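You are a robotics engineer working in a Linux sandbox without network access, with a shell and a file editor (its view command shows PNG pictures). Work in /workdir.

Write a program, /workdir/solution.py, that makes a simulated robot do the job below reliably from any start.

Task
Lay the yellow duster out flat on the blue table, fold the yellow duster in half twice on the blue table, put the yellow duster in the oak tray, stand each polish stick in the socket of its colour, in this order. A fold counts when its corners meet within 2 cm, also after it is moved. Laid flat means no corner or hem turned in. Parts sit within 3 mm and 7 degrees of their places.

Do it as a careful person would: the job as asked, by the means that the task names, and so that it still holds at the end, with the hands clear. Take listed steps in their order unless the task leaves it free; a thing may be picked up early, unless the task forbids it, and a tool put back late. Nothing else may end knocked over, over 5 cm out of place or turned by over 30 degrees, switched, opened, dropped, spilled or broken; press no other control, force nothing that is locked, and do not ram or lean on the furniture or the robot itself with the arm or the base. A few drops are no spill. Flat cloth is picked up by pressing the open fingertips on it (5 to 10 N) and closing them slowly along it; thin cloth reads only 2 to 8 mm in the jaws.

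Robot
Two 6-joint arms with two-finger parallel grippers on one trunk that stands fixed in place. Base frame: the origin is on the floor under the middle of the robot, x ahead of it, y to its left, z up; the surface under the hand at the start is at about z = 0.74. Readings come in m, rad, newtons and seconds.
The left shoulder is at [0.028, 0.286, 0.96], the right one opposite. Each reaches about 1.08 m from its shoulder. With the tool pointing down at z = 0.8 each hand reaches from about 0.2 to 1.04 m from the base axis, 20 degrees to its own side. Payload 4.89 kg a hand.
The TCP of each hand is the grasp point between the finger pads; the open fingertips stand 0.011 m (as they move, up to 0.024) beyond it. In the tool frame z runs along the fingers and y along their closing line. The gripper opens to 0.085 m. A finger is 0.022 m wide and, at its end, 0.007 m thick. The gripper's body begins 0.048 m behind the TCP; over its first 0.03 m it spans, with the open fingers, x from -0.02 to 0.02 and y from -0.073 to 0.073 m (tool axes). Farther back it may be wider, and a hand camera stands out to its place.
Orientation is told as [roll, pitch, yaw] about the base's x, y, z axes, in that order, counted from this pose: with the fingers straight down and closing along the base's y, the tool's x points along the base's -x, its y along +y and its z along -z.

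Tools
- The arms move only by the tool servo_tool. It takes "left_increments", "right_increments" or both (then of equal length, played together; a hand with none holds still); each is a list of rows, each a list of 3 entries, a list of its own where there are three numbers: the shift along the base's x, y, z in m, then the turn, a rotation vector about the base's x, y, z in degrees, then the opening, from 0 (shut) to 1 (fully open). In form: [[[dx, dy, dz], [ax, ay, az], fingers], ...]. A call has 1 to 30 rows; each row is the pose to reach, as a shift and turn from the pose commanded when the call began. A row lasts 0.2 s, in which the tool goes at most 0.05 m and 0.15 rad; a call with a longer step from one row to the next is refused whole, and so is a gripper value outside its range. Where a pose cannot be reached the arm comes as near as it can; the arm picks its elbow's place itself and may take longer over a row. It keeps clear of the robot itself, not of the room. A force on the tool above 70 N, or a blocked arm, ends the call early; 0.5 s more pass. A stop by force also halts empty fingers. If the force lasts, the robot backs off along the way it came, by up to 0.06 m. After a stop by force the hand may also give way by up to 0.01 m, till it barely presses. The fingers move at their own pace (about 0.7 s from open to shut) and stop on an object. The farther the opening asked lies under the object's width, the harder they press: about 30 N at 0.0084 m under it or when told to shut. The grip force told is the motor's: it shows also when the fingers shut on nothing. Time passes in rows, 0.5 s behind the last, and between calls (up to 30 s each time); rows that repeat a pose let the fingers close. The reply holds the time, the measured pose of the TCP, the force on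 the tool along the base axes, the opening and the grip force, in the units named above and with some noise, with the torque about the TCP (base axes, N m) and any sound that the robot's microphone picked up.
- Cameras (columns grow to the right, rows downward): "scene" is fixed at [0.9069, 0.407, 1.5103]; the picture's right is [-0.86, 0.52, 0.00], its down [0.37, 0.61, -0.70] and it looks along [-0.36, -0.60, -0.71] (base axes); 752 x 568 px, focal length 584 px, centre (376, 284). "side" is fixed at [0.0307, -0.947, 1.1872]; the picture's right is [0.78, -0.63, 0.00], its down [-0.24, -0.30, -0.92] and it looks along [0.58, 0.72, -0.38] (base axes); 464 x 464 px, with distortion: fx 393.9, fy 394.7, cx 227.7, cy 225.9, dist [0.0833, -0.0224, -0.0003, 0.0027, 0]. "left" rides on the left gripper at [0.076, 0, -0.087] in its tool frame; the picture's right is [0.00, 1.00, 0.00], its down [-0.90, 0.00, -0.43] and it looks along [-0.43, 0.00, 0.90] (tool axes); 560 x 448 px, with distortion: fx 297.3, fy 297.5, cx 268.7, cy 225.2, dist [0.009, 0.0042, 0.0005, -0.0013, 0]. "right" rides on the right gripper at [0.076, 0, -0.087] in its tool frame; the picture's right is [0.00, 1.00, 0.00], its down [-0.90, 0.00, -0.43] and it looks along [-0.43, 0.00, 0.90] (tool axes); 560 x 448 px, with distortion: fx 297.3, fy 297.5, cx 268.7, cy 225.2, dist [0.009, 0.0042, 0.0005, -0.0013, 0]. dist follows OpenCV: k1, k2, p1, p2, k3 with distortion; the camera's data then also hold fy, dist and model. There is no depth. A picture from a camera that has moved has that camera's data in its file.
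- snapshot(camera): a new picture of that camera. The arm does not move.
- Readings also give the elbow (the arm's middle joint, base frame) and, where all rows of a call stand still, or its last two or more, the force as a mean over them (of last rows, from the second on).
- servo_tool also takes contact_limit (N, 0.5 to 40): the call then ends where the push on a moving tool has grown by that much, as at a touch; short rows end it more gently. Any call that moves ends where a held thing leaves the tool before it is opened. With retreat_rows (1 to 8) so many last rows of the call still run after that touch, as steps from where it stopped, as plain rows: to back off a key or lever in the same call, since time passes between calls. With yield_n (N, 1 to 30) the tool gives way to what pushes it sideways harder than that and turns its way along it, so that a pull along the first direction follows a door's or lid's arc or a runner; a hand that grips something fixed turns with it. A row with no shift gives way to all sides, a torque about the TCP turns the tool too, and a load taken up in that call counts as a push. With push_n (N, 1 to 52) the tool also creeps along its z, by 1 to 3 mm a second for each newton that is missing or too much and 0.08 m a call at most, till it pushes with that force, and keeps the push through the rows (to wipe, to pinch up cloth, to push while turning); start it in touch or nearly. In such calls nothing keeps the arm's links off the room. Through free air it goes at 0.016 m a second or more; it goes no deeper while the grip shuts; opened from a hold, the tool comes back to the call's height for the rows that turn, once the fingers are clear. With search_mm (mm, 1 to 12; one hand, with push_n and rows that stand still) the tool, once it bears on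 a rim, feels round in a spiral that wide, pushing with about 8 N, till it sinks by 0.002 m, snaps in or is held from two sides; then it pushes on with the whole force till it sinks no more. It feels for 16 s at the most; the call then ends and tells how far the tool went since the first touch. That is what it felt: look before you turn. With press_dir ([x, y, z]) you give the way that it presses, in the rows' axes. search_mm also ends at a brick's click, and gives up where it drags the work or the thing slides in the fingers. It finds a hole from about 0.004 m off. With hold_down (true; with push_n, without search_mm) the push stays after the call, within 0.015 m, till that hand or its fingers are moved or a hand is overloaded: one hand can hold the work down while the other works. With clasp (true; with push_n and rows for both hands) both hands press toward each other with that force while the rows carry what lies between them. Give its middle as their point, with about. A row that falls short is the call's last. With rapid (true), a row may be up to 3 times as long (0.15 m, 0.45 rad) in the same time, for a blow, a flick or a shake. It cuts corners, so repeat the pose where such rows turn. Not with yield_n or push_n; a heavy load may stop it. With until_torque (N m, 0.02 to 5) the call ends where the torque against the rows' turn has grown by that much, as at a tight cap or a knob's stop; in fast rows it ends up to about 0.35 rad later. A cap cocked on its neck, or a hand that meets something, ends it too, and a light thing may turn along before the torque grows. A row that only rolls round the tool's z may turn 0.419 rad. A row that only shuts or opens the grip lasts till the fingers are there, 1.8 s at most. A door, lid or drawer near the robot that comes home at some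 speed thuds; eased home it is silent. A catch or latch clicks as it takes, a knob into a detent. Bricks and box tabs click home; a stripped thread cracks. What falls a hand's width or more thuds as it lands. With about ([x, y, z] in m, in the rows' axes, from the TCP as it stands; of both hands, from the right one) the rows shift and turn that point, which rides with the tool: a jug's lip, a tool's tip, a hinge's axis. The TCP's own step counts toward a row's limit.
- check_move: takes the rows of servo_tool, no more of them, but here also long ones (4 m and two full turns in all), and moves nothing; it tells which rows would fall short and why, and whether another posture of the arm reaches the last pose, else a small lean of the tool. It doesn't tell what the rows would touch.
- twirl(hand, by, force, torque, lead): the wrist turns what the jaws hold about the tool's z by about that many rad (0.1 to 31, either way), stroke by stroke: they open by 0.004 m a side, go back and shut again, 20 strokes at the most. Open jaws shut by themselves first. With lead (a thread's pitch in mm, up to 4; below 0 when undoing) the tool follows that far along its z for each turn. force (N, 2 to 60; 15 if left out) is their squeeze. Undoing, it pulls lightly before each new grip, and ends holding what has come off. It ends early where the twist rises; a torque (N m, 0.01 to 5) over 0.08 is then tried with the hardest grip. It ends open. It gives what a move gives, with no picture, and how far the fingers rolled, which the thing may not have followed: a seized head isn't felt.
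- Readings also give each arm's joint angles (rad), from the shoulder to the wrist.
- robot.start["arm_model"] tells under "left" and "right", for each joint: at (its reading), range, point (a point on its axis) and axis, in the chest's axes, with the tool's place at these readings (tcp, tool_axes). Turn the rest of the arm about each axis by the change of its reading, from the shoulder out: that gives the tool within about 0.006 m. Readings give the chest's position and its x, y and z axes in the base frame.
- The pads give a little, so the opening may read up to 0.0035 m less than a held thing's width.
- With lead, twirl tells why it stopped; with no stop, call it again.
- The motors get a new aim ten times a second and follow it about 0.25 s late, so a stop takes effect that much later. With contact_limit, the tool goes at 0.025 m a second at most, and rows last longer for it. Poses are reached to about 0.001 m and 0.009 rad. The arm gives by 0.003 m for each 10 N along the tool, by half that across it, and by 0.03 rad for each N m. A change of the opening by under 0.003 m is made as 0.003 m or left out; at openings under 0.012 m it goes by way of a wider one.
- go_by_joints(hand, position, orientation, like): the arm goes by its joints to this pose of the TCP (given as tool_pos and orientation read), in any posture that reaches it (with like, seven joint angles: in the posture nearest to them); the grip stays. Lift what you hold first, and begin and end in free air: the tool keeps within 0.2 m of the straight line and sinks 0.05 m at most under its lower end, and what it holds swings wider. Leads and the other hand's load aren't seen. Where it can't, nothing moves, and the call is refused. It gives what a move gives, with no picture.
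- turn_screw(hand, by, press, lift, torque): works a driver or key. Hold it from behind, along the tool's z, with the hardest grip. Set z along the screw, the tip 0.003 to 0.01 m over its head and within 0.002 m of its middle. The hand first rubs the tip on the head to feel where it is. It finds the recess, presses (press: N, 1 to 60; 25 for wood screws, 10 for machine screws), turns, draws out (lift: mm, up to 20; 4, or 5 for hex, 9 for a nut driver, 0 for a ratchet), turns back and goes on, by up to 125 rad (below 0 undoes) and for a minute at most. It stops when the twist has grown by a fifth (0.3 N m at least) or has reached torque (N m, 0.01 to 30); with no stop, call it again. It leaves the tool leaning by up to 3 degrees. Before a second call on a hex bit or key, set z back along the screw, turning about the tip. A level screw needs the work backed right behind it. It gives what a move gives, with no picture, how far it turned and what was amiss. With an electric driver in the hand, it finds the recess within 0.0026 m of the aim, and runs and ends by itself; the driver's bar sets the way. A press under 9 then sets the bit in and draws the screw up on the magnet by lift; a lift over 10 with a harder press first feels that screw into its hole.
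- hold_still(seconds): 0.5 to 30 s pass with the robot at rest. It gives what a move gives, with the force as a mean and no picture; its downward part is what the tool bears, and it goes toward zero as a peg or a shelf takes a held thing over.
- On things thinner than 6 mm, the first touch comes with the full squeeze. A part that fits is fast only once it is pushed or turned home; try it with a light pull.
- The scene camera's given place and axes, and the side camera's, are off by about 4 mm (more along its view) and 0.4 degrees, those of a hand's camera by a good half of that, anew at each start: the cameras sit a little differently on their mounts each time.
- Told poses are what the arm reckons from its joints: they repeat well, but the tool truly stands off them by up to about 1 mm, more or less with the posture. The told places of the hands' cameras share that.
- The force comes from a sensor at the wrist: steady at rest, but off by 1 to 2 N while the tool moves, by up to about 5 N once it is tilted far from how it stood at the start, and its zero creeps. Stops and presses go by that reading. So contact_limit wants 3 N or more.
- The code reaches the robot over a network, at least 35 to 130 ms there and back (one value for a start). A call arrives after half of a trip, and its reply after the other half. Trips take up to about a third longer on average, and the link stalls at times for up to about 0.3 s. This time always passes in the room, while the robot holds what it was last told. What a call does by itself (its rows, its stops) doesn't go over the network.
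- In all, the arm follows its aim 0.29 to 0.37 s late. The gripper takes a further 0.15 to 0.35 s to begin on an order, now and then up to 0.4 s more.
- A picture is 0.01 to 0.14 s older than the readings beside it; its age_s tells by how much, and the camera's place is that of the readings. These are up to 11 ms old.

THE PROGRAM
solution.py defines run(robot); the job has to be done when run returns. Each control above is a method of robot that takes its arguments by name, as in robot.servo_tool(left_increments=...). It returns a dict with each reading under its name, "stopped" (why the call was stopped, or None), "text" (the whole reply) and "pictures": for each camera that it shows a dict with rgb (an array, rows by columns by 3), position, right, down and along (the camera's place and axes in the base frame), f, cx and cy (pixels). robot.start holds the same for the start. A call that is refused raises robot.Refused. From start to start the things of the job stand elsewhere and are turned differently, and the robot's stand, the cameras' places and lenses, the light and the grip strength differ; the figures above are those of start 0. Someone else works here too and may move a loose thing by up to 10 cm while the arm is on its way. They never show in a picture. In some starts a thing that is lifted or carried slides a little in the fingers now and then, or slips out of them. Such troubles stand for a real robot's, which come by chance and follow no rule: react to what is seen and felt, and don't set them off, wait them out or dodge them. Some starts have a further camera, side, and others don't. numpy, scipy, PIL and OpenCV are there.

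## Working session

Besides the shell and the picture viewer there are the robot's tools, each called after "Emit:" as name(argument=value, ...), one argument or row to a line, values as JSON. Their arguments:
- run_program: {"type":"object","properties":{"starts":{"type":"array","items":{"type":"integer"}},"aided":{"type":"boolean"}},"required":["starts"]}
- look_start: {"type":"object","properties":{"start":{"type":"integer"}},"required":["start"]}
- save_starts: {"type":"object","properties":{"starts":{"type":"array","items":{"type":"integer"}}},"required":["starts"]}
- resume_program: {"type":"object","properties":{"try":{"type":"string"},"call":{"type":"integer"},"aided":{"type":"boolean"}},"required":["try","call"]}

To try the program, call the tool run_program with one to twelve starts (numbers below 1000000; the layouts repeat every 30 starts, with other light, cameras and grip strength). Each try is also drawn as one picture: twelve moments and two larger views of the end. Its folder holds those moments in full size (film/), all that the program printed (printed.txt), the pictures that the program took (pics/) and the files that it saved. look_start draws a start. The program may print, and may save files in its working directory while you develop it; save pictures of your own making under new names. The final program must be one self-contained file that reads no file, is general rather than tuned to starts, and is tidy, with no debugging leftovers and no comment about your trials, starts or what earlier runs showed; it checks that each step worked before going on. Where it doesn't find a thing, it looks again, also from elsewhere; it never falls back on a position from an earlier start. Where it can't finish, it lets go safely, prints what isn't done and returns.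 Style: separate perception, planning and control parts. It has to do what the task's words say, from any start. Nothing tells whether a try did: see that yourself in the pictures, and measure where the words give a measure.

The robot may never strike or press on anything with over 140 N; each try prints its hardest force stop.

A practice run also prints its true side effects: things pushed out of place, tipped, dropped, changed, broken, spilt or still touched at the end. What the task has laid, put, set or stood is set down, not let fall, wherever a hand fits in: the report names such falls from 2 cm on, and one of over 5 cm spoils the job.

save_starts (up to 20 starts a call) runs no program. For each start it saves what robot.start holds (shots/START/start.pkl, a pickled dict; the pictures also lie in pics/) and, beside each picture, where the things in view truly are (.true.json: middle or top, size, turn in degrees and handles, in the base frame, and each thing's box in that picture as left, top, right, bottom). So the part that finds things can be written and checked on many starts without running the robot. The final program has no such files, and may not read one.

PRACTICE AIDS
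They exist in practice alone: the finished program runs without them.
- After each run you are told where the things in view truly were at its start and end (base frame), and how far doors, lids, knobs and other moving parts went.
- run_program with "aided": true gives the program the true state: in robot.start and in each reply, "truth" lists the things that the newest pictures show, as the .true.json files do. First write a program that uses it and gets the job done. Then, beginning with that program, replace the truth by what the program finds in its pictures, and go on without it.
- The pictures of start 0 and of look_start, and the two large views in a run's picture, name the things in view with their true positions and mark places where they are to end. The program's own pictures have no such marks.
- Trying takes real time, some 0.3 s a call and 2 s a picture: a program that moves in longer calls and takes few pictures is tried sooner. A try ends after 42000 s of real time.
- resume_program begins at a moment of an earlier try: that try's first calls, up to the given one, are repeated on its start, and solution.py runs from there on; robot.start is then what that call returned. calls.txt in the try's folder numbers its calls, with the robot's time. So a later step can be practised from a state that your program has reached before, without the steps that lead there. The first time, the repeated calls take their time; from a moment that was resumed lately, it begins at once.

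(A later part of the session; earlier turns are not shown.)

```bash
cd /workdir && sed -n 330,760p solution.py
```

```text
def standing_stick(place, floor=0.0):
    return upright_cylinder(place, STICK_RADIUS, floor, floor + STICK_LENGTH)


def socket_ring(place, margin=0.0):
    return upright_cylinder(place, SOCKET_RADIUS + margin, SOCKET_FLOOR, SOCKET_TOP)


def filled_socket(place):
    return np.vstack([socket_ring(place), standing_stick(place, SOCKET_FLOOR)])


def lying_stick(pose):
    """pose holds the place of its middle and the heading of its axis, as an arc at its end."""
    axis = toward(pose[2] / STICK_LENGTH)
    return np.array([above(pose[:2] + axis * end + across(axis) * STICK_RADIUS * x, STICK_RADIUS * (1 + y))
                     for end in (-STICK_LENGTH / 2, STICK_LENGTH / 2) for x, y in RIM])


def overlap(view, patch, points):
    """Shared over joint area of a convex patch of pixels and the outline of a convex body."""
    body = cv2.convexHull(np.float32(view.project(points)))
    shared = cv2.intersectConvexConvex(patch, body)[0]
    return shared / (cv2.contourArea(patch) + cv2.contourArea(body) - shared)


def fit_body(view, patch, shape, guess):
    """The parameters with which a shape covers the patch best, and how well it does."""
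    simplex = np.vstack([guess, guess + 0.004 * np.eye(len(guess))])
    best = minimize(lambda p: -overlap(view, patch, shape(p)), guess, method="Nelder-Mead",
                    options={"initial_simplex": simplex, "xatol": 2e-4, "fatol": 2e-3, "maxfev": 80})
    return best.x, -best.fun


def stands_out(strength, patch):
    """Whether a colour is clearly stronger in a patch than round it, and falls off sharply at its border."""
    inside = cv2.fillConvexPoly(np.zeros(strength.shape, np.uint8), np.int32(patch), 1) > 0
    outside = np.median(strength[grown(inside, 4) & ~grown(inside, 1)])
    return (np.percentile(strength[inside], 85) > 18 + max(outside, -8)
            and np.percentile(strength[inside & grown(~inside, 4)], 70) > 15 + outside)


def colour_patches(view, colour, table, within=True):
    """Convex patches of a colour that are wholly in view, over the table, and of a stick's or socket's size."""
    cut_off, masks = grown(~view.clear, 1), [view.masks[colour] & within]
    if colour in LEVELS:
        masks = [masks[0] & (view.strength[colour] > level) for level in LEVELS[colour]]
    for border in (border for mask in masks for border in pixel_borders(opened(mask, 1))):
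        patch = cv2.convexHull(np.float32(border))
        moments = cv2.moments(patch)
        if moments["m00"] < 40 or cut_off[border[:, 0, 1], border[:, 0, 0]].any():
            continue
        middle = np.array([moments["m10"], moments["m01"]]) / moments["m00"]
        place = view.place_of(middle, 0.03)
        size = moments["m00"] * (norm(above(place, 0.03) - view.origin) / view.matrix[0, 0]) ** 2
        if depth_in(table, place) > -0.01 and 3e-4 < size < 5e-3:
            if colour not in LEVELS or stands_out(view.strength[colour], patch):
                yield patch, middle


def shows_stick_top(view, colour, place):
    """Whether the top of a stick is seen over the socket at this place, about as light as the socket's rim."""
    grid = Grid(place, 0.022, 0.001)
    radii, height = norm(grid.places - place), SOCKET_FLOOR + STICK_LENGTH
    rim = np.median(view.on_grid(view.shade, grid, SOCKET_TOP)[abs(radii - SOCKET_RADIUS + 0.0025) < 0.001])
    top = view.from_above(view.masks[colour], grid, height) & (view.on_grid(view.shade, grid, height) > rim - 0.25)
    return top[radii < 0.75 * STICK_RADIUS].mean() > 0.85


def has_neighbour(view, place):
    """Whether something less blue than the table adjoins a place, as the rest of the stand does each socket."""
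    grid = Grid(place, 0.05, 0.002)
    ring = abs(norm(grid.places - place) - 0.038) < 0.012
    return (view.on_grid(view.strength["blue"], grid, SOCKET_FLOOR)[ring] < -15).mean() > 0.12


def socket_candidates(view, colour, table):
    """The patches of a colour that look like a socket, and more so than like a stick on the table."""
    found = []
    for patch, middle in colour_patches(view, colour, table):
        socket = Socket(*fit_body(view, patch, filled_socket, view.place_of(middle, 0.03)), True)
        if socket.fit < 0.8 or not shows_stick_top(view, colour, socket.place):
            socket = Socket(*fit_body(view, patch, socket_ring, view.place_of(middle, 0.018)), False)
        if socket.fit > 0.65 and socket.fit > fit_body(view, patch, standing_stick, socket.place)[1]:
            found.append(socket)
    return found


def find_socket(view, colour, table):
    """The socket of this colour, empty or with its stick; or None."""
    good = [socket for socket in socket_candidates(view, colour, table) if socket.fit > 0.8
            and has_neighbour(view, socket.place)]
    return max(good, key=lambda socket: socket.fit, default=None)


def find_stand(view, table):
    """The row of four empty sockets; a single unclear one is told from the other three if it lies between them."""
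    slots = (np.arange(4) - 1.5) * SOCKET_PITCH
    found = {colour: socket_candidates(view, colour, table) for colour in COLOURS}
    best, best_score = None, 2.0
    for first, last in permutations(COLOURS, 2):
        for a, b in product(found[first], found[last]):
            if abs(norm(b.place - a.place) - 3 * SOCKET_PITCH) > 0.01:
                continue
            for inner in permutations(set(COLOURS) - {first, last}):
                order, along = (first, *inner, last), unit(b.place - a.place)
                expected = (a.place + b.place) / 2 + np.outer(slots, along)
                near = [[s for s in found[colour] if norm(s.place - place) < 0.008]
                        for colour, place in zip(order, expected)]
                seen = [(slot, max(sockets, key=lambda s: s.fit)) for slot, sockets in zip(slots, near) if sockets]
                score = sum(socket.fit for _, socket in seen)
                if score > best_score:
                    middle = np.average([socket.place - slot * along for slot, socket in seen], 0,
                                        [socket.fit ** 8 for _, socket in seen])
                    best, best_score = Stand(middle, along, dict(zip(order, middle + np.outer(slots, along)))), score
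    return best


def find_stick(view, colour, table, stand):
    """The stick of this colour, upright or lying, anywhere but on the stand; None if it is not seen well.

    From a slant the two ways of lying look much alike, and upright is preferred the more.
    """
    found, off_socket = [], ~view.silhouette(socket_ring(stand.sockets[colour], 0.004))
    for patch, middle in colour_patches(view, colour, table, off_socket):
        place, fit = fit_body(view, patch, standing_stick, view.place_of(middle, STICK_LENGTH / 2))
        level = np.array([view.place_of(pixel, STICK_RADIUS) for pixel in patch[:, 0]])
        guess = np.r_[view.place_of(middle, STICK_RADIUS), heading(fit_line(level)[1]) * STICK_LENGTH]
        pose, lying_fit = fit_body(view, patch, lying_stick, guess)
        if lying_fit > fit + 0.05 + 0.15 * norm(view.slant(place)):
            found.append(Stick(pose[:2], toward(pose[2] / STICK_LENGTH), lying_fit))
        else:
            found.append(Stick(place, None, fit))
    good = [stick for stick in found if stick.fit > 0.76 and depth_in(stand.border(), stick.place) < 0]
    return max(good, key=lambda stick: stick.fit, default=None)


# The duster

class Outline:
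    """The duster's outline on the table, counter-clockwise in even steps."""

    STEP = 0.002

    def __init__(self, border, view, height):
        if cv2.contourArea(np.float32(border), True) < 0:
            border = border[::-1]
        border = sum(np.roll(border, k, 0) for k in range(-2, 3)) / 5
        ring = np.vstack([border, border[:1]])
        run = np.r_[0, np.cumsum(norm(np.diff(ring, axis=0)))]
        self.points = np.stack([np.interp(np.arange(0, run[-1], self.STEP), run, ring[:, i]) for i in (0, 1)], 1)
        self.area = area_of(self.points)
        self.cover = self.area / CLOTH_SIDE ** 2
        centre, size, angle = cv2.minAreaRect(np.float32(self.points))
        self.place = np.array(centre, float)
        self.length, self.width = max(size), min(size)
        self.along = toward(np.radians(angle) + (size[0] < size[1]) * np.pi / 2)
        self.grid = Grid(self.place, 0.3, 0.001)
        inside = self.grid.fill(self.points)
        self.whole = view.from_above(view.clear, self.grid, height)[grown(inside, 4)].all()
        self.depths = cv2.distanceTransform(np.uint8(inside), cv2.DIST_L2, 5) * self.grid.step
        self.inner = self.depths > 0.004
        shade, weight = view.on_grid(view.shade, self.grid, height), np.float32(self.inner)
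        fine, coarse = (cv2.GaussianBlur(shade * weight, (0, 0), blur) / (cv2.GaussianBlur(weight, (0, 0), blur) + 1e-4)
                        for blur in (1.5, 6))
        self.wrinkles = abs(fine - coarse)
        self.tips = self.find_tips()

    def depth(self, places):
        """How far these places lie inside the outline."""
        cells = np.clip(np.int32(np.round((places - self.grid.start) / self.grid.step)), 0, len(self.depths) - 1)
        return self.depths[cells[..., 0], cells[..., 1]]

    def roughness(self, a, b, reach):
        """How wrinkled the cloth looks near the line from a to b; smooth cloth gives less than 1."""
        near = gap_to_segment(self.grid.places[self.inner][::7], a, b) < reach
        return self.wrinkles[self.inner][::7][near].mean() / 0.013 if near.any() else 3.0

    def stretch(self, first, last):
        """The points from one index on to another."""
        return self.points[(first + np.arange((last - first) % len(self.points) + 1)) % len(self.points)]

    def tip_at(self, index):
        """The bend of the outline at an index; merit tells how much it looks like one of the duster's own corners."""
        ahead = fit_line(self.stretch(index + 3, index + 14))
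        behind = fit_line(self.stretch(index - 14, index - 3)[::-1])
        angle = (heading(behind[1]) - heading(ahead[1])) % (2 * np.pi)
        bluntness = norm(self.points - crossing(ahead, behind)).min()
        place = self.points[index]
        doubt = self.roughness(place, place, 0.06) * np.exp(2 * abs(angle - np.pi / 2)) * (1 + (bluntness / 0.006) ** 2)
        return Tip(index, place, angle, (ahead[1], behind[1]), bluntness, 1 / (1 + 0.7 * doubt))

    def find_tips(self):
        onward, before = np.roll(self.points, -7, 0) - self.points, self.points - np.roll(self.points, 7, 0)
        bend = wrap(heading(onward.T) - heading(before.T))
        peak = np.all([bend >= np.roll(bend, k) for k in range(-9, 10)], 0)
        return [self.tip_at(index) for index in np.flatnonzero(peak & (bend > 0.45))]

    def bow(self, first, last):
        """How far the outline between two indices leaves the straight line."""
        points = self.stretch(first, last)
        return gap_to_segment(points, points[0], points[-1]).max()

    def hem_end(self, tip, sense):
        """Where the straight hem ends that leaves a tip counter-clockwise (sense 1) or clockwise (-1)."""
        steps = 10
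        while steps * self.STEP < CLOTH_SIDE and self.bow(*(tip.index, tip.index + sense * steps)[::sense]) < 0.008:
            steps += 2
        return self.tip_at((tip.index + sense * (steps - 4)) % len(self.points))

    def corners(self):
        """The bends that stand out farthest toward the corners of the bounding rectangle, counter-clockwise."""
        diagonals = [toward(heading(self.along) + np.pi / 4 + k * np.pi / 2) for k in range(4)]
        return [self.tip_at(int(np.argmax(self.points @ diagonal))) for diagonal in diagonals]

    def frame(self):
        """The corners, counter-clockwise, in which the straight lines along the four sides cross."""
        ends = [corner.index for corner in self.corners()]
        sides = [self.stretch(first, last) for first, last in zip(ends, np.roll(ends, -1))]
        lines = [fit_line(side[len(side) // 8:len(side) - len(side) // 8]) for side in sides]
        return np.array([crossing(lines[k - 1], lines[k]) for k in range(4)])

    def stagger(self):
        """The widest step at any corner, which is how far apart the corners of layers lie that show there."""
        diagonals = heading(self.along) + np.pi / 4 + np.arange(4) * np.pi / 2
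        first, second = (self.points[np.argmax(self.points @ toward(diagonals + swing), 0)] for swing in (-0.52, 0.52))
        return norm(first - second).max()

    def farthest(self, direction):
        """The middle of that part of the outline which lies farthest in a direction."""
        runs = self.points @ direction
        return self.points[runs > runs.max() - 0.0015].mean(0)

    def edge_point(self, place, outward):
        """Where the line from a place inside the outline leaves it."""
        offsets = self.points - place
        return place + outward * (offsets[abs(offsets @ across(outward)) < 0.012] @ outward).max()


def find_cloth(view, table, tray, height=0.003):
    """The outline of the largest yellow patch; off the wood its pale and shaded parts count too."""
    coarse = Grid(table.mean(0), 0.75, 0.005)
    patches = coarse.borders(opened(view.from_above(view.masks["yellow"], coarse, height), 1))
    patches = [p for p in patches if area_of(p) > 0.003 and depth_in(table, p.mean(0)) > -0.05]
    if not patches:
        return None
    grid = Grid(patches[0].mean(0), 0.33, 0.001)
    yellow = closed(opened(view.from_above(view.masks["yellow"], grid, height), 2), 4)
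    off_wood = grid.fill(table - 0.008 * np.sign(table - table.mean(0))) & ~grid.fill(tray.border(0.02))
    cloth = opened(yellow | (view.from_above(view.masks["warm"], grid, height) & off_wood), 1)
    border = max(grid.borders(cloth), key=lambda b: (grid.fill(b) & yellow).sum())
    return Outline(border, view, height)


def lies_flat(outline):
    """Whether the outline is the full square, with no hem and no corner turned in."""
    frame = outline.frame()
    sides, diagonals = norm(frame - np.roll(frame, 1, 0)), norm(frame[:2] - frame[2:])
    return (outline.cover > 0.94 and sides.min() > CLOTH_SIDE - 0.012 and abs(diagonals[0] - diagonals[1]) < 0.012
            and all(norm(outline.points - corner).min() < 0.0105 for corner in frame))


def is_folded(outline, times):
    """Whether the outline is that of the duster folded in half so many times, its layers edge on edge."""
    length, width = CLOTH_SIDE / times, CLOTH_SIDE / 2
    return (-0.012 < outline.length - length < 0.011 and -0.012 < outline.width - width < 0.01
            and outline.area > 0.937 * outline.length * outline.width and outline.stagger() < 0.019)

# ---------------------------------------------------------------------------------------------
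# Planning
# ---------------------------------------------------------------------------------------------

class Pose(namedtuple("Pose", "point yaw lean opening")):
    """Where the shut fingertips are, the hand's turn about the vertical, its lean as a level rotation vector,
    and the opening of the jaws."""

    @property
    def axes(self):
        return Rotation.from_rotvec(flat(self.lean)).as_matrix() @ turn(UP, self.yaw) @ TOOL_DOWN

    @property
    def tcp(self):
        return self.point - SHUT_TIPS * self.axes[:, 2]

    @property
    def height(self):
        return self.point[2] - TABLE_Z

    @property
    def closing(self):
        return across(toward(self.yaw))

    def moved(self, shift=(0.0, 0.0), rise=0.0):
        return self._replace(point=self.point + flat(shift) + rise * UP)

    def at(self, place, height):
        return self._replace(point=above(place, height))

    def open(self, opening):
        return self._replace(opening=opening)

    def blend(self, other, share):
        return Pose(*(a + (b - a) * share for a, b in zip(self[:3], other[:3])), other.opening)


NO_LEAN, PRESSING_LEAN, LAYING_LEAN = np.zeros(2), 0.6, 0.75
Hold = namedtuple("Hold", "place closing still")        # still points to the finger that is to stay where it is


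def pose_with_axes(point, axes, opening, yaw_near):
    lean = unit(np.cross(-UP, axes[:, 2])) * np.arccos(np.clip(-axes[2, 2], -1, 1))
    yaw = heading(-(Rotation.from_rotvec(-lean).as_matrix() @ axes)[:, 0])
    return Pose(point, yaw_near + wrap(yaw - yaw_near), lean[:2], opening)


def tip_retreat(opening):
    """How far the fingertips stand behind their shut place; they swing on links of 57 mm."""
    return 0.05715 - np.sqrt(0.05715 ** 2 - (opening / 2 - 0.0055) ** 2)


def shoulder_pan(hand, pose):
    wrist = pose.tcp - TOOL_LENGTH * pose.axes[:, 2] - SHOULDER[hand]
    return heading(wrist) + SIDE[hand] * np.arcsin(WRIST_OFFSET / max(norm(wrist[:2]), WRIST_OFFSET))


def wrist_joints(hand, pose):
    """The arm's three wrist joints, from the forearm's end to the tool."""
    sideways = flat(across(toward(shoulder_pan(hand, pose))))
    third = pose.tcp - TOOL_LENGTH * pose.axes[:, 2]
    second = third - WRIST_LINK * unit(np.cross(pose.axes[:, 2], sideways))
    return second + WRIST_OFFSET * SIDE[hand] * sideways, second, third


def reach_to_spare(hand, pose):
    """By how much the arm reaches a pose, with its wrist in range and off the table; negative if it does not."""
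    pan, wrist = shoulder_pan(hand, pose), wrist_joints(hand, pose)[0]
    span = norm(wrist - SHOULDER[hand])
    return min(UPPER_ARM + FOREARM - 0.02 - span, span - 0.16, wrist[2] - TABLE_Z - 0.13,
               0.95 - abs(pose.axes[:2, 2] @ across(toward(pan))), WRIST_RANGE - abs(pose.yaw - pan))


def arm_body(hand, pose):
    """Centres and radii of balls that cover the arm, the gripper and its camera."""
    first, second, third = wrist_joints(hand, pose)
    line, inward, link = first - SHOULDER[hand], second - first, unit(third - second)
    ahead = min((UPPER_ARM ** 2 - FOREARM ** 2 + line @ line) / (2 * norm(line)), UPPER_ARM)
    elbow = (SHOULDER[hand] + unit(line) * ahead
             + unit(UP - unit(line) * unit(line)[2]) * np.sqrt(UPPER_ARM ** 2 - ahead ** 2))
    jaws, tool = pose.axes[:, 1] * (0.03 + 0.3 * pose.opening), pose.axes[:, 2]
    knuckles, camera = pose.tcp - 0.055 * tool, pose.tcp + pose.axes @ CAMERA_PLACE
    limbs = [(SHOULDER[hand] + inward, elbow + inward, 0.06), (elbow + inward, elbow, 0.06), (elbow, first, 0.048),
             (first - 0.2 * inward, second, 0.045), (second - 0.02 * link, third, 0.045),
             (third - 0.02 * tool, knuckles - 0.04 * tool, 0.045), (knuckles - jaws, knuckles + jaws, 0.025),
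             (knuckles, camera, 0.03)]
    return np.vstack([np.linspace(a, b, 10) for a, b, _ in limbs]), np.repeat([radius for *_, radius in limbs], 10)


def arm_gap(poses):
    """The least distance between the two arms in these poses."""
    (left, left_radii), (right, right_radii) = (arm_body(hand, poses[hand]) for hand in HANDS)
    return (norm(left[:, None] - right) - left_radii[:, None] - right_radii).min()


def can_follow(ways):
    """Whether the arms reach all waypoints and keep clear of each other along the ways."""
    if any(reach_to_spare(hand, pose) < 0 for hand, way in ways.items() for pose in way):
        return False
    steps = range(len(ways["left"]) - 1) if len(ways) == 2 else ()
    return all(arm_gap({hand: way[k].blend(way[k + 1], share) for hand, way in ways.items()}) > 0.022
               for k in steps for share in (0, 0.5, 1))


def can_work(ways, most_lean):
    """Whether the arms can follow ways on the table, where the hands must not lean far."""
    return can_follow(ways) and all(norm(pose.lean) < most_lean + 0.02 for way in ways.values() for pose in way)


def leaning(hand, pose, most=0.9, axis=None):
    """The pose leaned toward the shoulder, or away, as little as the arm needs, about a given axis if so; or None."""
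    axis = across(unit(SHOULDER[hand][:2] - pose.point[:2])) if axis is None else axis
    for angle in sorted(np.arange(-most, most + 1e-6, 0.03), key=abs):
        if reach_to_spare(hand, leaned := pose._replace(lean=pose.lean + axis * angle)) > 0:
            return leaned
    return None


def reaching(hand, pose):
    return leaning(hand, pose) or pose


def nearer_hand(place):
    return min(HANDS, key=lambda hand: norm(place - SHOULDER[hand][:2]))


def rest_pose(hand):
    return Pose(np.array([0.42, 0.55 * SIDE[hand], TABLE_Z + 0.32]), 0.0, NO_LEAN, FULL_OPENING)


def look_pose(hand, place, distance, yaw):
    """The pose from which the hand camera sees a place from this far, as steeply as the arm allows, and its slant."""
    outward = across(unit(SHOULDER[hand][:2] - place))
    for slant in np.arange(0, 1.0, 0.04):
        pose = Pose(np.zeros(3), yaw, across(toward(yaw)) * -np.arcsin(CLEAR_SIGHT[0]) + outward * slant, FULL_OPENING)
        camera = above(place, 0) - distance * pose.axes @ CLEAR_SIGHT
        pose = pose._replace(point=camera - pose.axes @ (CAMERA_PLACE - SHUT_TIPS * UP))
        if reach_to_spare(hand, pose) > 0:
            break
    return pose, slant


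def best_look_pose(hand, place, distance, yaw_now):
    options = [look_pose(hand, place, distance, yaw) for yaw in (0, -np.pi / 2, np.pi / 2)]
    return min(options, key=lambda option: option[1] + 0.06 * abs(option[0].yaw - yaw_now))[0]


def half_turn(hand, place, along=None):
    """Two yaws, half a turn apart and within the wrist's range; square to a direction if one is given."""
    first = shoulder_pan(hand, Pose(above(place, 0), 0, NO_LEAN, 0)) - np.pi / 2
    if along is not None:
        first += wrap(heading(along) - first, np.pi / 2)
    return first, first + np.pi


def survey_places(table):
    middle, size = table.mean(0), np.ptp(table, axis=0)
    return [middle + size * share for share in ((-0.2, 0.25), (0.2, 0.25), (0.2, -0.25), (-0.2, -0.25))]


# The duster
```

```bash
cd /workdir && sed -n 760,1240p solution.py
```

```text
PINCH_OPENING, DEEP_OPENING, CREASE_OPENING, DRAG_OPENING = 0.046, 0.056, 0.036, 0.03
PINCH_PUSH, DEEP_PUSH, CREASE_PUSH = 7, 10, 5       # take the top layer, both layers of the strip, the second crease
HANG_HEIGHT, OVERHANG = 0.4, 0.06


class Lane(namedtuple("Lane", "near middle reach")):
    """The strip, from the table's near edge on, in which the duster is laid out and folded.

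    reach tells how far into it both hands get.
    """

    LENGTH, HALF_WIDTH, SPAN = 0.45, 0.23, 0.26

    def at(self, run, offset=0.0):
        return np.array([self.near + run, self.middle + offset])

    @property
    def home(self):
        """Where the duster is turned and folded."""
        return self.at(max(self.reach / 2, 0.185))

    @property
    def facing(self):
        """The heading at which both hands best take a hem; in a short lane the far arm gets the nearer end."""
        return -0.6 * np.sign(self.middle) * (self.reach < self.LENGTH - 0.06)

    def border(self, margin=0.0, beyond=0.0):
        length = self.LENGTH + beyond
        return box(self.at(length / 2), AHEAD, length + 2 * margin, 2 * (self.HALF_WIDTH + margin))

    def for_span(self, span):
        """The lane shifted so that hands which are closer together need not reach farther."""
        slack = max(self.SPAN - span, 0) / 2 * (self.reach < self.LENGTH)
        return self._replace(middle=self.middle - np.clip(self.middle, -slack, slack))


def plan_lane(table, tray, stand):
    """The lane most nearly ahead of the robot that is free of the tray and the stand."""
    (near, right), (_, left) = table.min(0), table.max(0)
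    taken = np.vstack([tray.border(), stand.border()])[:, 1]
    middles = [y for y in np.arange(right + Lane.HALF_WIDTH, left - Lane.HALF_WIDTH, 0.01)
               if not taken.min() - Lane.HALF_WIDTH < y < taken.max() + Lane.HALF_WIDTH]
    if not middles:
        raise Trouble("there is no room to lay the duster out")
    lane = Lane(near, min(middles, key=lambda y: abs(y - np.clip(0, right + 0.42, left - 0.42))), Lane.LENGTH)
    while lane.reach > 0.25 and not can_work(track_ways(track_over_edge(lane)[-2:], Lane.SPAN), LAYING_LEAN):
        lane = lane._replace(reach=lane.reach - 0.01)
    return lane


def splay(offset):
    """The lean that keeps a hand's wrist off its partner's; offset leads from their middle to the hand."""
    return across(unit(offset)) * 4 * max(0, 0.1 - norm(offset))


def press_poses(holds, opening, yaws):
    """Poses with both open fingertips on the table at each hold, or None; they may only lean about the closing line."""
    middle, poses = np.mean([hold.place for hold in holds.values()], 0), {}
    for hand, hold in holds.items():
        yaw = yaws[hand] + wrap(heading(hold.closing) - np.pi / 2 - yaws[hand], np.pi)
        lean = hold.closing * (splay(hold.place - middle) @ hold.closing)
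        poses[hand] = leaning(hand, Pose(above(hold.place, 0), yaw, lean, opening), PRESSING_LEAN, hold.closing)
    feasible = None not in poses.values() and can_follow({hand: [pose] * 2 for hand, pose in poses.items()})
    return poses if feasible else None


def carry_pose(hand, middle, offset, height, yaw, lean=NO_LEAN):
    return reaching(hand, Pose(above(middle + offset, height), yaw, lean + splay(offset), 0))


def cameras_out(facing):
    """The yaws of two hands side by side that close along the heading which they face."""
    return {hand: facing - SIDE[hand] * np.pi / 2 for hand in HANDS}


def facing_of(left, right):
    """The heading that two hands at these places face."""
    return wrap(heading(left - right) - np.pi / 2)


def hold_at_tip(outline, tip, closing, partner=None):
    """The hold nearest to a tip with both fingertips on the cloth, closing as nearly as wanted; or None.

    The finger toward a partner hold stays where it is, since the cloth between the two cannot give.
    """
    spots = Grid(tip.place, 0.05, 0.002).places.reshape(-1, 2)
    options = []
    for swing in np.radians(np.arange(-180, 180, 22.5)):
        line = toward(heading(closing) + swing)
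        pads = [line * reach + across(line) * edge
                for reach in (0, PINCH_OPENING + FINGER_THICKNESS) for edge in (-0.009, 0.009)]
        good = spots[np.min([outline.depth(spots + pad) for pad in pads], 0) > 0.005]
        if len(good):
            spot = good[np.argmin(norm(good - tip.place))]
            still = line * (partner is not None and line @ unit(partner - spot) > 0.3)
            hold = Hold(spot + line * (PINCH_OPENING + FINGER_THICKNESS) / 2, line, still)
            options.append((norm(spot - tip.place) + 0.02 * abs(wrap(swing, np.pi)), hold))
    return min(options, key=lambda option: option[0])[1] if options else None


def pair_merit(outline, a, b):
    """How much two tips look like the ends of one of the duster's hems."""
    span = norm(a.place - b.place)
    straight = np.exp(-(outline.bow(a.index, b.index) / 0.027) ** 2)
    hem = straight * min(span / CLOTH_SIDE, 1) / (1 + 0.3 * outline.roughness(a.place, b.place, 0.04) ** 2)
    return (a.merit * b.merit * (0.6 + 0.6 * hem) + 0.15 * (a.merit + b.merit) + 0.3 * span
            + hem * (0.15 + 1.2 * max(a.merit, b.merit) ** 2) - 8 * max(0, span - CLOTH_SIDE - 0.02))


def is_near(place, places, reach):
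    return any(norm(place - other) < reach for other in places)


def hem_pairs(outline, lane, held, missed, turn_cost):
    """Pairs of tips for the right and the left hand, the most promising first.

    The two places that were held last count for less, and so does any place where a pinch missed.
    """
    pairs = [(a, b) for a, b in permutations(outline.tips, 2)
             if len(outline.stretch(a.index, b.index)) <= len(outline.points) / 2]
    for tip, sense in product(outline.tips, (1, -1)):
        if tip.merit > 0.35:
            pairs.append((tip, outline.hem_end(tip, sense))[::sense])

    def rank(pair):
        angle = wrap(lane.facing - facing_of(pair[1].place, pair[0].place))
        return (turn_cost * (abs(angle) > 1.4) - pair_merit(outline, *pair)
                + 0.5 * all(is_near(tip.place, held, 0.09) for tip in pair)
                + 0.3 * sum(is_near(tip.place, missed, 0.05) for tip in pair))

    return sorted((pair for pair in pairs if norm(pair[0].place - pair[1].place) > 0.13), key=rank)[:12]


def clear_of(place, obstacles, margin):
    return all(depth_in(border, place) < -margin for border in obstacles)


def carrying_yaws(hands):
    return cameras_out(0) if len(hands) == 2 else dict.fromkeys(hands, 0.0)


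def swing_ways(start, place, height):
    """Ways that lift the cloth and bring it over a place; two hands turn about their middle to face ahead."""
    places = {hand: pose.point[:2] for hand, pose in start.items()}
    middle, yaws = np.mean(list(places.values()), 0), carrying_yaws(start)
    angle = -facing_of(**places) if len(start) == 2 else 0
    return {hand: [carry_pose(hand, middle + (place - middle) * share, turned(places[hand] - middle, angle * share),
                              min(height, 0.3 + share), pose.yaw + (yaws[hand] - pose.yaw) * share)
                   for share in (0, 1 / 3, 2 / 3, 1)] for hand, pose in start.items()}


def track_ways(track, span, hands=HANDS, trail=0.0):
    """Ways along a track of places and heights for one hand, or for two that are a span apart.

    trail leans low hands so that their fingers point back along the cloth.
    """
    ways = {hand: [carry_pose(hand, place, LEFTWARD * SIDE[hand] * span / 2, height, yaw,
                              LEFTWARD * trail * (height < FOLD_HEIGHT)) for place, height in track]
            for hand, yaw in carrying_yaws(hands).items()}
    return {hand: [pose.at(pose.point, max(pose.height, 0.012 * np.sin(norm(pose.lean)))) for pose in way]
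            for hand, way in ways.items()}


Lift = namedtuple("Lift", "holds poses")


def pair_lift(outline, right, left, lane):
    """The lift by two tips, or None if the arms cannot do it.

    The fingers close across the hem and the same face stays up: turning it over would leave the hem folded in.
    """
    closing = across(unit(left.place - right.place))
    holds = {"left": hold_at_tip(outline, left, closing, right.place),
             "right": hold_at_tip(outline, right, closing, left.place)}
    if None in holds.values() or abs(facing := facing_of(holds["left"].place, holds["right"].place)) > 1.75:
        return None
    poses = press_poses(holds, PINCH_OPENING, cameras_out(facing))
    if poses is None:
        return None
    shut = {hand: pose.moved(holds[hand].still * PINCH_OPENING / 2).open(0) for hand, pose in poses.items()}
    ways = swing_ways(shut, lane.at(0.05), HANG_HEIGHT)
    return Lift(holds, poses) if can_follow({hand: [poses[hand], shut[hand], *ways[hand]] for hand in HANDS}) else None


def one_hand_lifts(outline, missed, loose_side):
    """The ways of lifting the duster by one tip, the most promising first, and at last by its middle.

    loose_side points to the duster's own corners if it is folded.
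    """
    tips = sorted(outline.tips,
                  key=lambda tip: 2 * is_near(tip.place, missed, 0.05) - tip.merit - 6 * tip.place @ loose_side)
    holds = [hold_at_tip(outline, tip, side) for tip in tips for side in tip.sides]
    for hold in filter(None, holds + [Hold(outline.place, closing, np.zeros(2)) for closing in (LEFTWARD, AHEAD)]):
        hand = nearer_hand(hold.place)
        if poses := press_poses({hand: hold}, PINCH_OPENING, {hand: 0}):
            yield Lift({hand: hold}, poses)


def side_toward(along, wanted):
    """Of the four sides of a square with this axis, the one that faces most nearly the wanted way."""
    return max((turned(along, k * np.pi / 2) for k in range(4)), key=wanted.dot)


def laying_track(start, direction, profile):
    """Places and heights along which hanging cloth is lowered and drawn out; profile lists (run, height)."""
    return [(start + direction * run, height) for run, height in profile]


def track_over_edge(lane):
    """Down in front of the table, then low across it: its edge strips out corners and hems that are turned in."""
    return laying_track(lane.at(0), AHEAD, [(-OVERHANG, HANG_HEIGHT), (-OVERHANG, 0.05), (0, 0.03),
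                                            (lane.reach, 0.03), (lane.reach, 0.005)])


def track_aslant(lane, hand):
    """Down at 45 degrees and across the lane, so that the duster's two ends lie one to each hand."""
    start, end = lane.at(0.06, -0.14 * SIDE[hand]), lane.at(lane.reach - 0.03, 0.18 * SIDE[hand])
    return laying_track(start, end - start, [(0, HANG_HEIGHT), (0.8, 0.05), (1, 0.03), (1, 0.005)])


def drag_ways(spots, centre, shift, angle):
    """Ways for hands that press on spots of the duster, shift it and turn it about a centre; None if they cannot."""
    middle = np.mean(list(spots.values()), 0)
    facing = facing_of(**spots) if len(spots) == 2 else 0
    ways = {hand: [carry_pose(hand, centre + shift * share + turned(middle - centre, angle * share),
                              turned(spot - middle, angle * share), 0, facing + angle * share).open(DRAG_OPENING)
                   for share in np.linspace(0, 1, 2 + int(abs(angle) / 0.3))] for hand, spot in spots.items()}
    return ways if can_work(ways, PRESSING_LEAN) else None


def plan_slide(outline, shift):
    """Ways that press on the duster as near its two leading corners as they can, so that it is drawn; or None."""
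    direction = unit(shift)
    inner = outline.points + unit(outline.place - outline.points) * 0.05
    right, left = sorted((inner[np.argmax(inner @ (direction + side * across(direction)))] for side in (1, -1)),
                         key=LEFTWARD.dot)
    middle = (left + right) / 2
    for back in np.arange(0, 0.13, 0.03):
        spots = {"left": left - back * direction, "right": right - back * direction}
        if all(outline.depth(spot) > 0.01 for spot in spots.values()) and (ways := drag_ways(spots, middle, shift, 0)):
            return ways
    spot = inner[np.argmin(norm(inner - middle))]
    return drag_ways({nearer_hand(spot): spot}, spot, shift, 0)


def plan_turn(outline, angle, goal, has_room):
    """Ways for two pressing hands that bring the duster to a goal and turn it by as much of an angle as they can."""
    options = []
    for facing in np.linspace(-1.2, 1.2, 13):
        line = outline.place + np.outer(np.arange(0.16, -0.16, -0.005), across(toward(facing)))
        line = [spot for spot in line[outline.depth(line) > 0.027] if has_room(spot)]
        if line and (span := norm(line[0] - line[-1])) > 0.13:
            for part in {np.clip(angle, -limit - facing, limit - facing) for limit in (1.2, 0.7, 0.2)}:
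                if part * np.sign(angle) >= min(abs(angle), 0.7):
                    options.append((max(abs(angle - part), 0.5) - 3 * span, {"left": line[0], "right": line[-1]}, part))
    ways = (drag_ways(spots, outline.place, goal - outline.place, part)
            for _, spots, part in sorted(options, key=lambda option: option[0]))
    return next(filter(None, ways), None)


def smoothing_strokes(outline):
    """A hand and its way for each corner: out along the diagonal, just over the cloth, which lays a curl down."""
    strokes = []
    for corner in outline.frame():
        hand, outward = nearer_hand(corner), unit(corner - outline.place)
        yaw = wrap(heading(outward) + np.pi / 2, np.pi)
        way = [reaching(hand, Pose(above(corner + outward * run, 0.005), yaw, NO_LEAN, 0.014))
               for run in (-0.055, 0.012)]
        strokes.append((hand, [pose.moved(rise=0.018 * np.sin(norm(pose.lean))) for pose in way]))
    return sorted(strokes, key=lambda stroke: stroke[0])


FOLD_HEIGHT = 0.155
TOP_CORNER = LEFTWARD - AHEAD                       # points to the flat duster's corner that both folds leave on top
EDGE_PROFILE = [(0.05, 0.2), (-0.075, 0.2), (-0.075, 0.04), (0, 0.02), (0.17, 0.011)]
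TRAY_PROFILE = [(-0.21, 0.27), (-0.14, 0.23), (-0.14, FOLD_HEIGHT), (-0.1, 0.14), (-0.04, 0.12), (0.0, 0.085),
                (0.04, 0.046), (0.065, 0.027)]
FIRST_TRAIL, SECOND_TRAIL = 0.5, 0.25               # bent layers slide on each other; a trailing tool bends them less
RIDGE_HEIGHT, CLAMP_HEIGHT = 0.03, 0.009
SCOOP_TRAIL, SCOOP_OPENING, SCOOP_DEPTH = 0.8, 0.03, 0.014


def next_crease(outline, wanted):
    """The middle of the next crease and its direction: across a strip, and as nearly the wanted one as may be."""
    frame = outline.frame()
    middles = (frame + np.roll(frame, -1, 0)) / 2
    lines = middles - np.roll(middles, 2, 0)
    return frame.mean(0), unit(max((line for line in lines if norm(line) < 1.3 * norm(lines).min()), key=wanted.dot))


def first_fold_holds(outline):
    middle, line = next_crease(outline, LEFTWARD)
    return {hand: Hold(outline.edge_point(middle, line * side) - line * side * 0.016, across(line), np.zeros(2))
            for hand, side in SIDE.items()}


class Clamp(namedtuple("Clamp", "roll yaw")):
    """A hold on a crease, leaning along it to the left by roll and turned by yaw.

    The roll stays the same while the crease is carried, or the pads would twist the layers.
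    """

    def pose(self, place, height, facing, trail=0.0):
        ahead = toward(facing)
        tilt = turn(flat(across(ahead)), trail) @ turn(flat(-ahead), self.roll)
        axes = tilt @ turn(UP, facing + self.yaw) @ TOOL_DOWN
        return pose_with_axes(above(place, height), axes, 0, facing + self.yaw)

    def swing(self, start, facing, end, height):
        """The way that lifts a crease at one place and turns it to face ahead over another."""
        return [self.pose(start + (end - start) * share, height, facing * (1 - share))
                for share in (0, 1 / 3, 2 / 3, 1)]

    def scoop_pose(self, place, facing, opening):
        """The pose, leaning out over a crease, in which the lower fingertip is at a place and just off the table."""
        pose = self.pose(place, 0.001 + FINGER_THICKNESS * np.sin(SCOOP_TRAIL), facing, SCOOP_TRAIL)
        upward = pose.axes[:, 1] * np.sign(pose.axes[2, 1])
        point = pose.point + tip_retreat(opening) * pose.axes[:, 2] + upward * max(opening, 0.01) / 2
        return pose._replace(point=point, opening=opening).moved(rise=FINGER_WIDTH / 2 * abs(pose.axes[2, 0]))


SecondFold = namedtuple("SecondFold", "hand pinch clamps way place")


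def plan_second_fold(outline, lane, tray):
    """Holds along the second crease, the way that lays the strip over the table's edge, and where it will lie; or None.

    The first hold is at the first crease, where a pinch takes both layers. The edge presses the halves together.
    """
    middle, line = next_crease(outline, AHEAD)
    facing, spots = heading(-across(line)), np.linspace(outline.edge_point(middle, line) - line * 0.021, middle, 3)
    hands = sorted(HANDS, key=lambda hand: hand != nearer_hand(middle))
    for shift, roll, hand, side in product((0.11, 0.05, 0.0), (0, 0.15, -0.15, 0.3, -0.3), hands, (1, -1)):
        clamp = Clamp(roll, side * np.pi / 2)
        track = laying_track(lane.at(0, shift * np.sign(tray.place[1] - lane.middle)), AHEAD, EDGE_PROFILE)
        pinch = clamp.pose(spots[0], 0, facing).open(DEEP_OPENING)
        clamps = [clamp.pose(spot, CLAMP_HEIGHT, facing).open(CREASE_OPENING) for spot in spots[1:]]
        way = [*clamp.swing(spots[-1], facing, *track[0]),
               *(clamp.pose(place, height, 0, SECOND_TRAIL * (height < FOLD_HEIGHT)) for place, height in track[1:]),
               clamp.pose(*track[-1], 0)]
        if can_follow({hand: [pinch, *clamps, *way]}):
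            return SecondFold(hand, pinch, clamps, way, track[-1][0] - AHEAD * CLOTH_SIDE / 5)
    return None


class Scoop(namedtuple("Scoop", "hand clamp approach closing lifted inward trail")):
    """How a hand gets one finger under the raised second crease, shuts the other square onto it and lifts it.

    A fingertip that moved along the top layer would drag it off the others.
    """

    def way_into(self, tray):
        """The way on which the hanging duster is drawn into the tray over a rim."""
        direction = side_toward(tray.along, self.inward)
        return [self.clamp.pose(place, height, heading(direction), self.trail * (height < FOLD_HEIGHT))
                for place, height in laying_track(tray.place, direction, TRAY_PROFILE)]


def plan_scoop(outline, tray):
    """The scoop with the least roll that an arm can do, its camera clear of the table; or None."""
    outward = side_toward(outline.along, AHEAD)
    place, facing = outline.edge_point(outline.place, outward) - outward * SCOOP_DEPTH, heading(outward)
    rolls, sideways = sorted(np.arange(-0.7, 0.71, 0.1), key=abs), unit(LEFTWARD * (tray.place - place))
    for trail, roll, hand, inward, side in product((SCOOP_TRAIL, 0.3), rolls, HANDS[::-1], (sideways, AHEAD), (1, -1)):
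        clamp = Clamp(roll, side * np.pi / 2)
        closing = [clamp.scoop_pose(place, facing, opening) for opening in (SCOOP_OPENING, 0.025, 0.02, 0.015, 0)]
        scoop = Scoop(hand, clamp, closing[0].moved(outward * 0.028), closing,
                      clamp.pose(place - outward * 0.06, 0.2, facing), inward, trail)
        if roll * side > -0.25 and can_follow({hand: [scoop.approach, scoop.lifted, *scoop.way_into(tray)]}):
            return scoop
    return None


def crease_corner_hold(outline):
    """The hold across the second crease at the duster's centre, where its layers cannot slide on each other."""
    outward = side_toward(outline.along, AHEAD)
    corner = outline.edge_point(outline.place + outward * 0.04, across(outward)) - across(outward) * 0.018
    return Hold(outline.edge_point(corner, outward) - outward * 0.004, outward, -outward)


# The sticks

GRIP_HEIGHT, STICK_OPENING = 0.033, 0.046


def stick_pose(place, yaw, tilt, height=GRIP_HEIGHT, opening=STICK_OPENING):
    """The pose whose pads meet an upright stick; tilt leans the hand about its closing line."""
    pose = Pose(np.zeros(3), yaw, across(toward(yaw)) * tilt, opening)
    return pose._replace(point=above(place, height + 0.011) + 0.011 * pose.axes[:, 2])


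def room_for_fingers(pose, things):
    """The least gap between the open fingers and the points of other things."""
    if not len(things):
        return 1.0
    reach = pose.closing * (pose.opening / 2 + 0.008)
    return gap_to_segment(things, pose.point[:2] - reach, pose.point[:2] + reach).min() - 0.013


def plan_stick_grasp(hand, place, things, yaw_wanted, most_tilt=0.7):
    """The yaw and tilt with which a hand takes an upright stick with room for its fingers, and their cost; or None."""
    options = []
    for yaw in np.radians(np.arange(-120, 121, 15)):
        tilt = next((t for t in -np.arange(0, most_tilt + 1e-6, 0.05)
                     if reach_to_spare(hand, stick_pose(place, yaw, t).moved(rise=0.08)) > 0), None)
        if tilt is not None:
            cramped = max(0, 0.015 - room_for_fingers(stick_pose(place, yaw, tilt), things))
            options.append((100 * cramped + abs(tilt) + 0.05 * abs(yaw - yaw_wanted), yaw, tilt))
    return min(options, default=None)


def plan_set_down(hand, places, yaw, tilt, things):
    """The first of the places where a stick held at this tilt can be stood, with the pose for it; or None."""
    for place in places:
        for swing in np.radians((0, 20, -20, 45, -45, 70, -70, 90, -90)):
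            pose = stick_pose(place, yaw + swing, tilt)
            body = [place + toward(pose.yaw) * np.sin(tilt) * back for back in (0, 0.2)]
            roomy = not len(things) or abs(tilt) < 0.5 or gap_to_segment(things, *body).min() > 0.06
            if roomy and min(reach_to_spare(hand, pose), reach_to_spare(hand, pose.moved(rise=0.08))) > 0:
                return place, pose
    return None


def free_places(table, things, keep_out):
    """Places on the table where a stick can stand and be taken again."""
    low, high = table.min(0) + 0.045, table.max(0) - (0.1, 0.045)
    places = map(np.array, product(*(np.arange(a, b, 0.02) for a, b in zip(low, high))))
    return [place for place in places
            if clear_of(place, keep_out, 0) and (not len(things) or norm(things - place).min() > 0.06)]


def spare_over(hand, place):
    """The reach that is left when the hand carries an upright stick over a place."""
    return reach_to_spare(hand, stick_pose(place, 0, 0).moved(rise=0.09))


def reaches_upright(hand, place):
    return spare_over(hand, place) > 0


def passes(start, end, things):
    return len(things) > 0 and gap_to_segment(things, start, end).min() < 0.05


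def carrying_height(start, end, things, sticks):
    """How far a stick is raised on its way: no more than it takes to clear what is near."""
    return 0.09 if passes(start, end, sticks) else 0.046 if passes(start, end, things) else 0.006


def socket_look_pose(hand, socket, yaw):
    """The pose, with a held stick clear of the others, in which the hand camera is right over a socket."""
    return reaching(hand, stick_pose(socket + toward(yaw) * CAMERA_PLACE[0], yaw, 0).moved(rise=0.085))


def way_to_socket(pose, socket, yaw, things):
    """Just off the table toward the socket for as far as nothing is near, and then up."""
    start = pose.point[:2]
    shares = [share for share in np.linspace(0, 1, 30)
              if not passes(start, start + (socket - start) * share, things)]
    last = pose.moved((socket - start) * max(shares, default=0))._replace(yaw=yaw if shares else pose.yaw)
    return [pose.moved(rise=0.006), last.moved(rise=0.006), last.moved(rise=0.085)]


def plan_righting(stick, things):
    """Hand, grasp pose and tilt after a quarter turn for a lying stick, the roomiest first.

    The hand leans by 30 degrees toward the end that will be on top, and by 60 degrees the other way once it stands.
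    """
    options = []
    for hand, end, whole_turns in product(HANDS, (1, -1), (0, 1, -1)):
        top = stick.axis * end
        yaw = heading(-top) + 2 * np.pi * whole_turns
        pose = stick_pose(stick.place + top * 0.012, yaw, -np.pi / 6, height=0.006)
        if min(reach_to_spare(hand, pose), reach_to_spare(hand, pose.moved(rise=0.1))) > 0:
            options.append((min(room_for_fingers(pose, things), 0.02) - 0.002 * abs(yaw), hand, pose))
    return [(hand, pose, np.pi / 3) for _, hand, pose in sorted(options, key=lambda option: -option[0])]


# ---------------------------------------------------------------------------------------------
# Control
```

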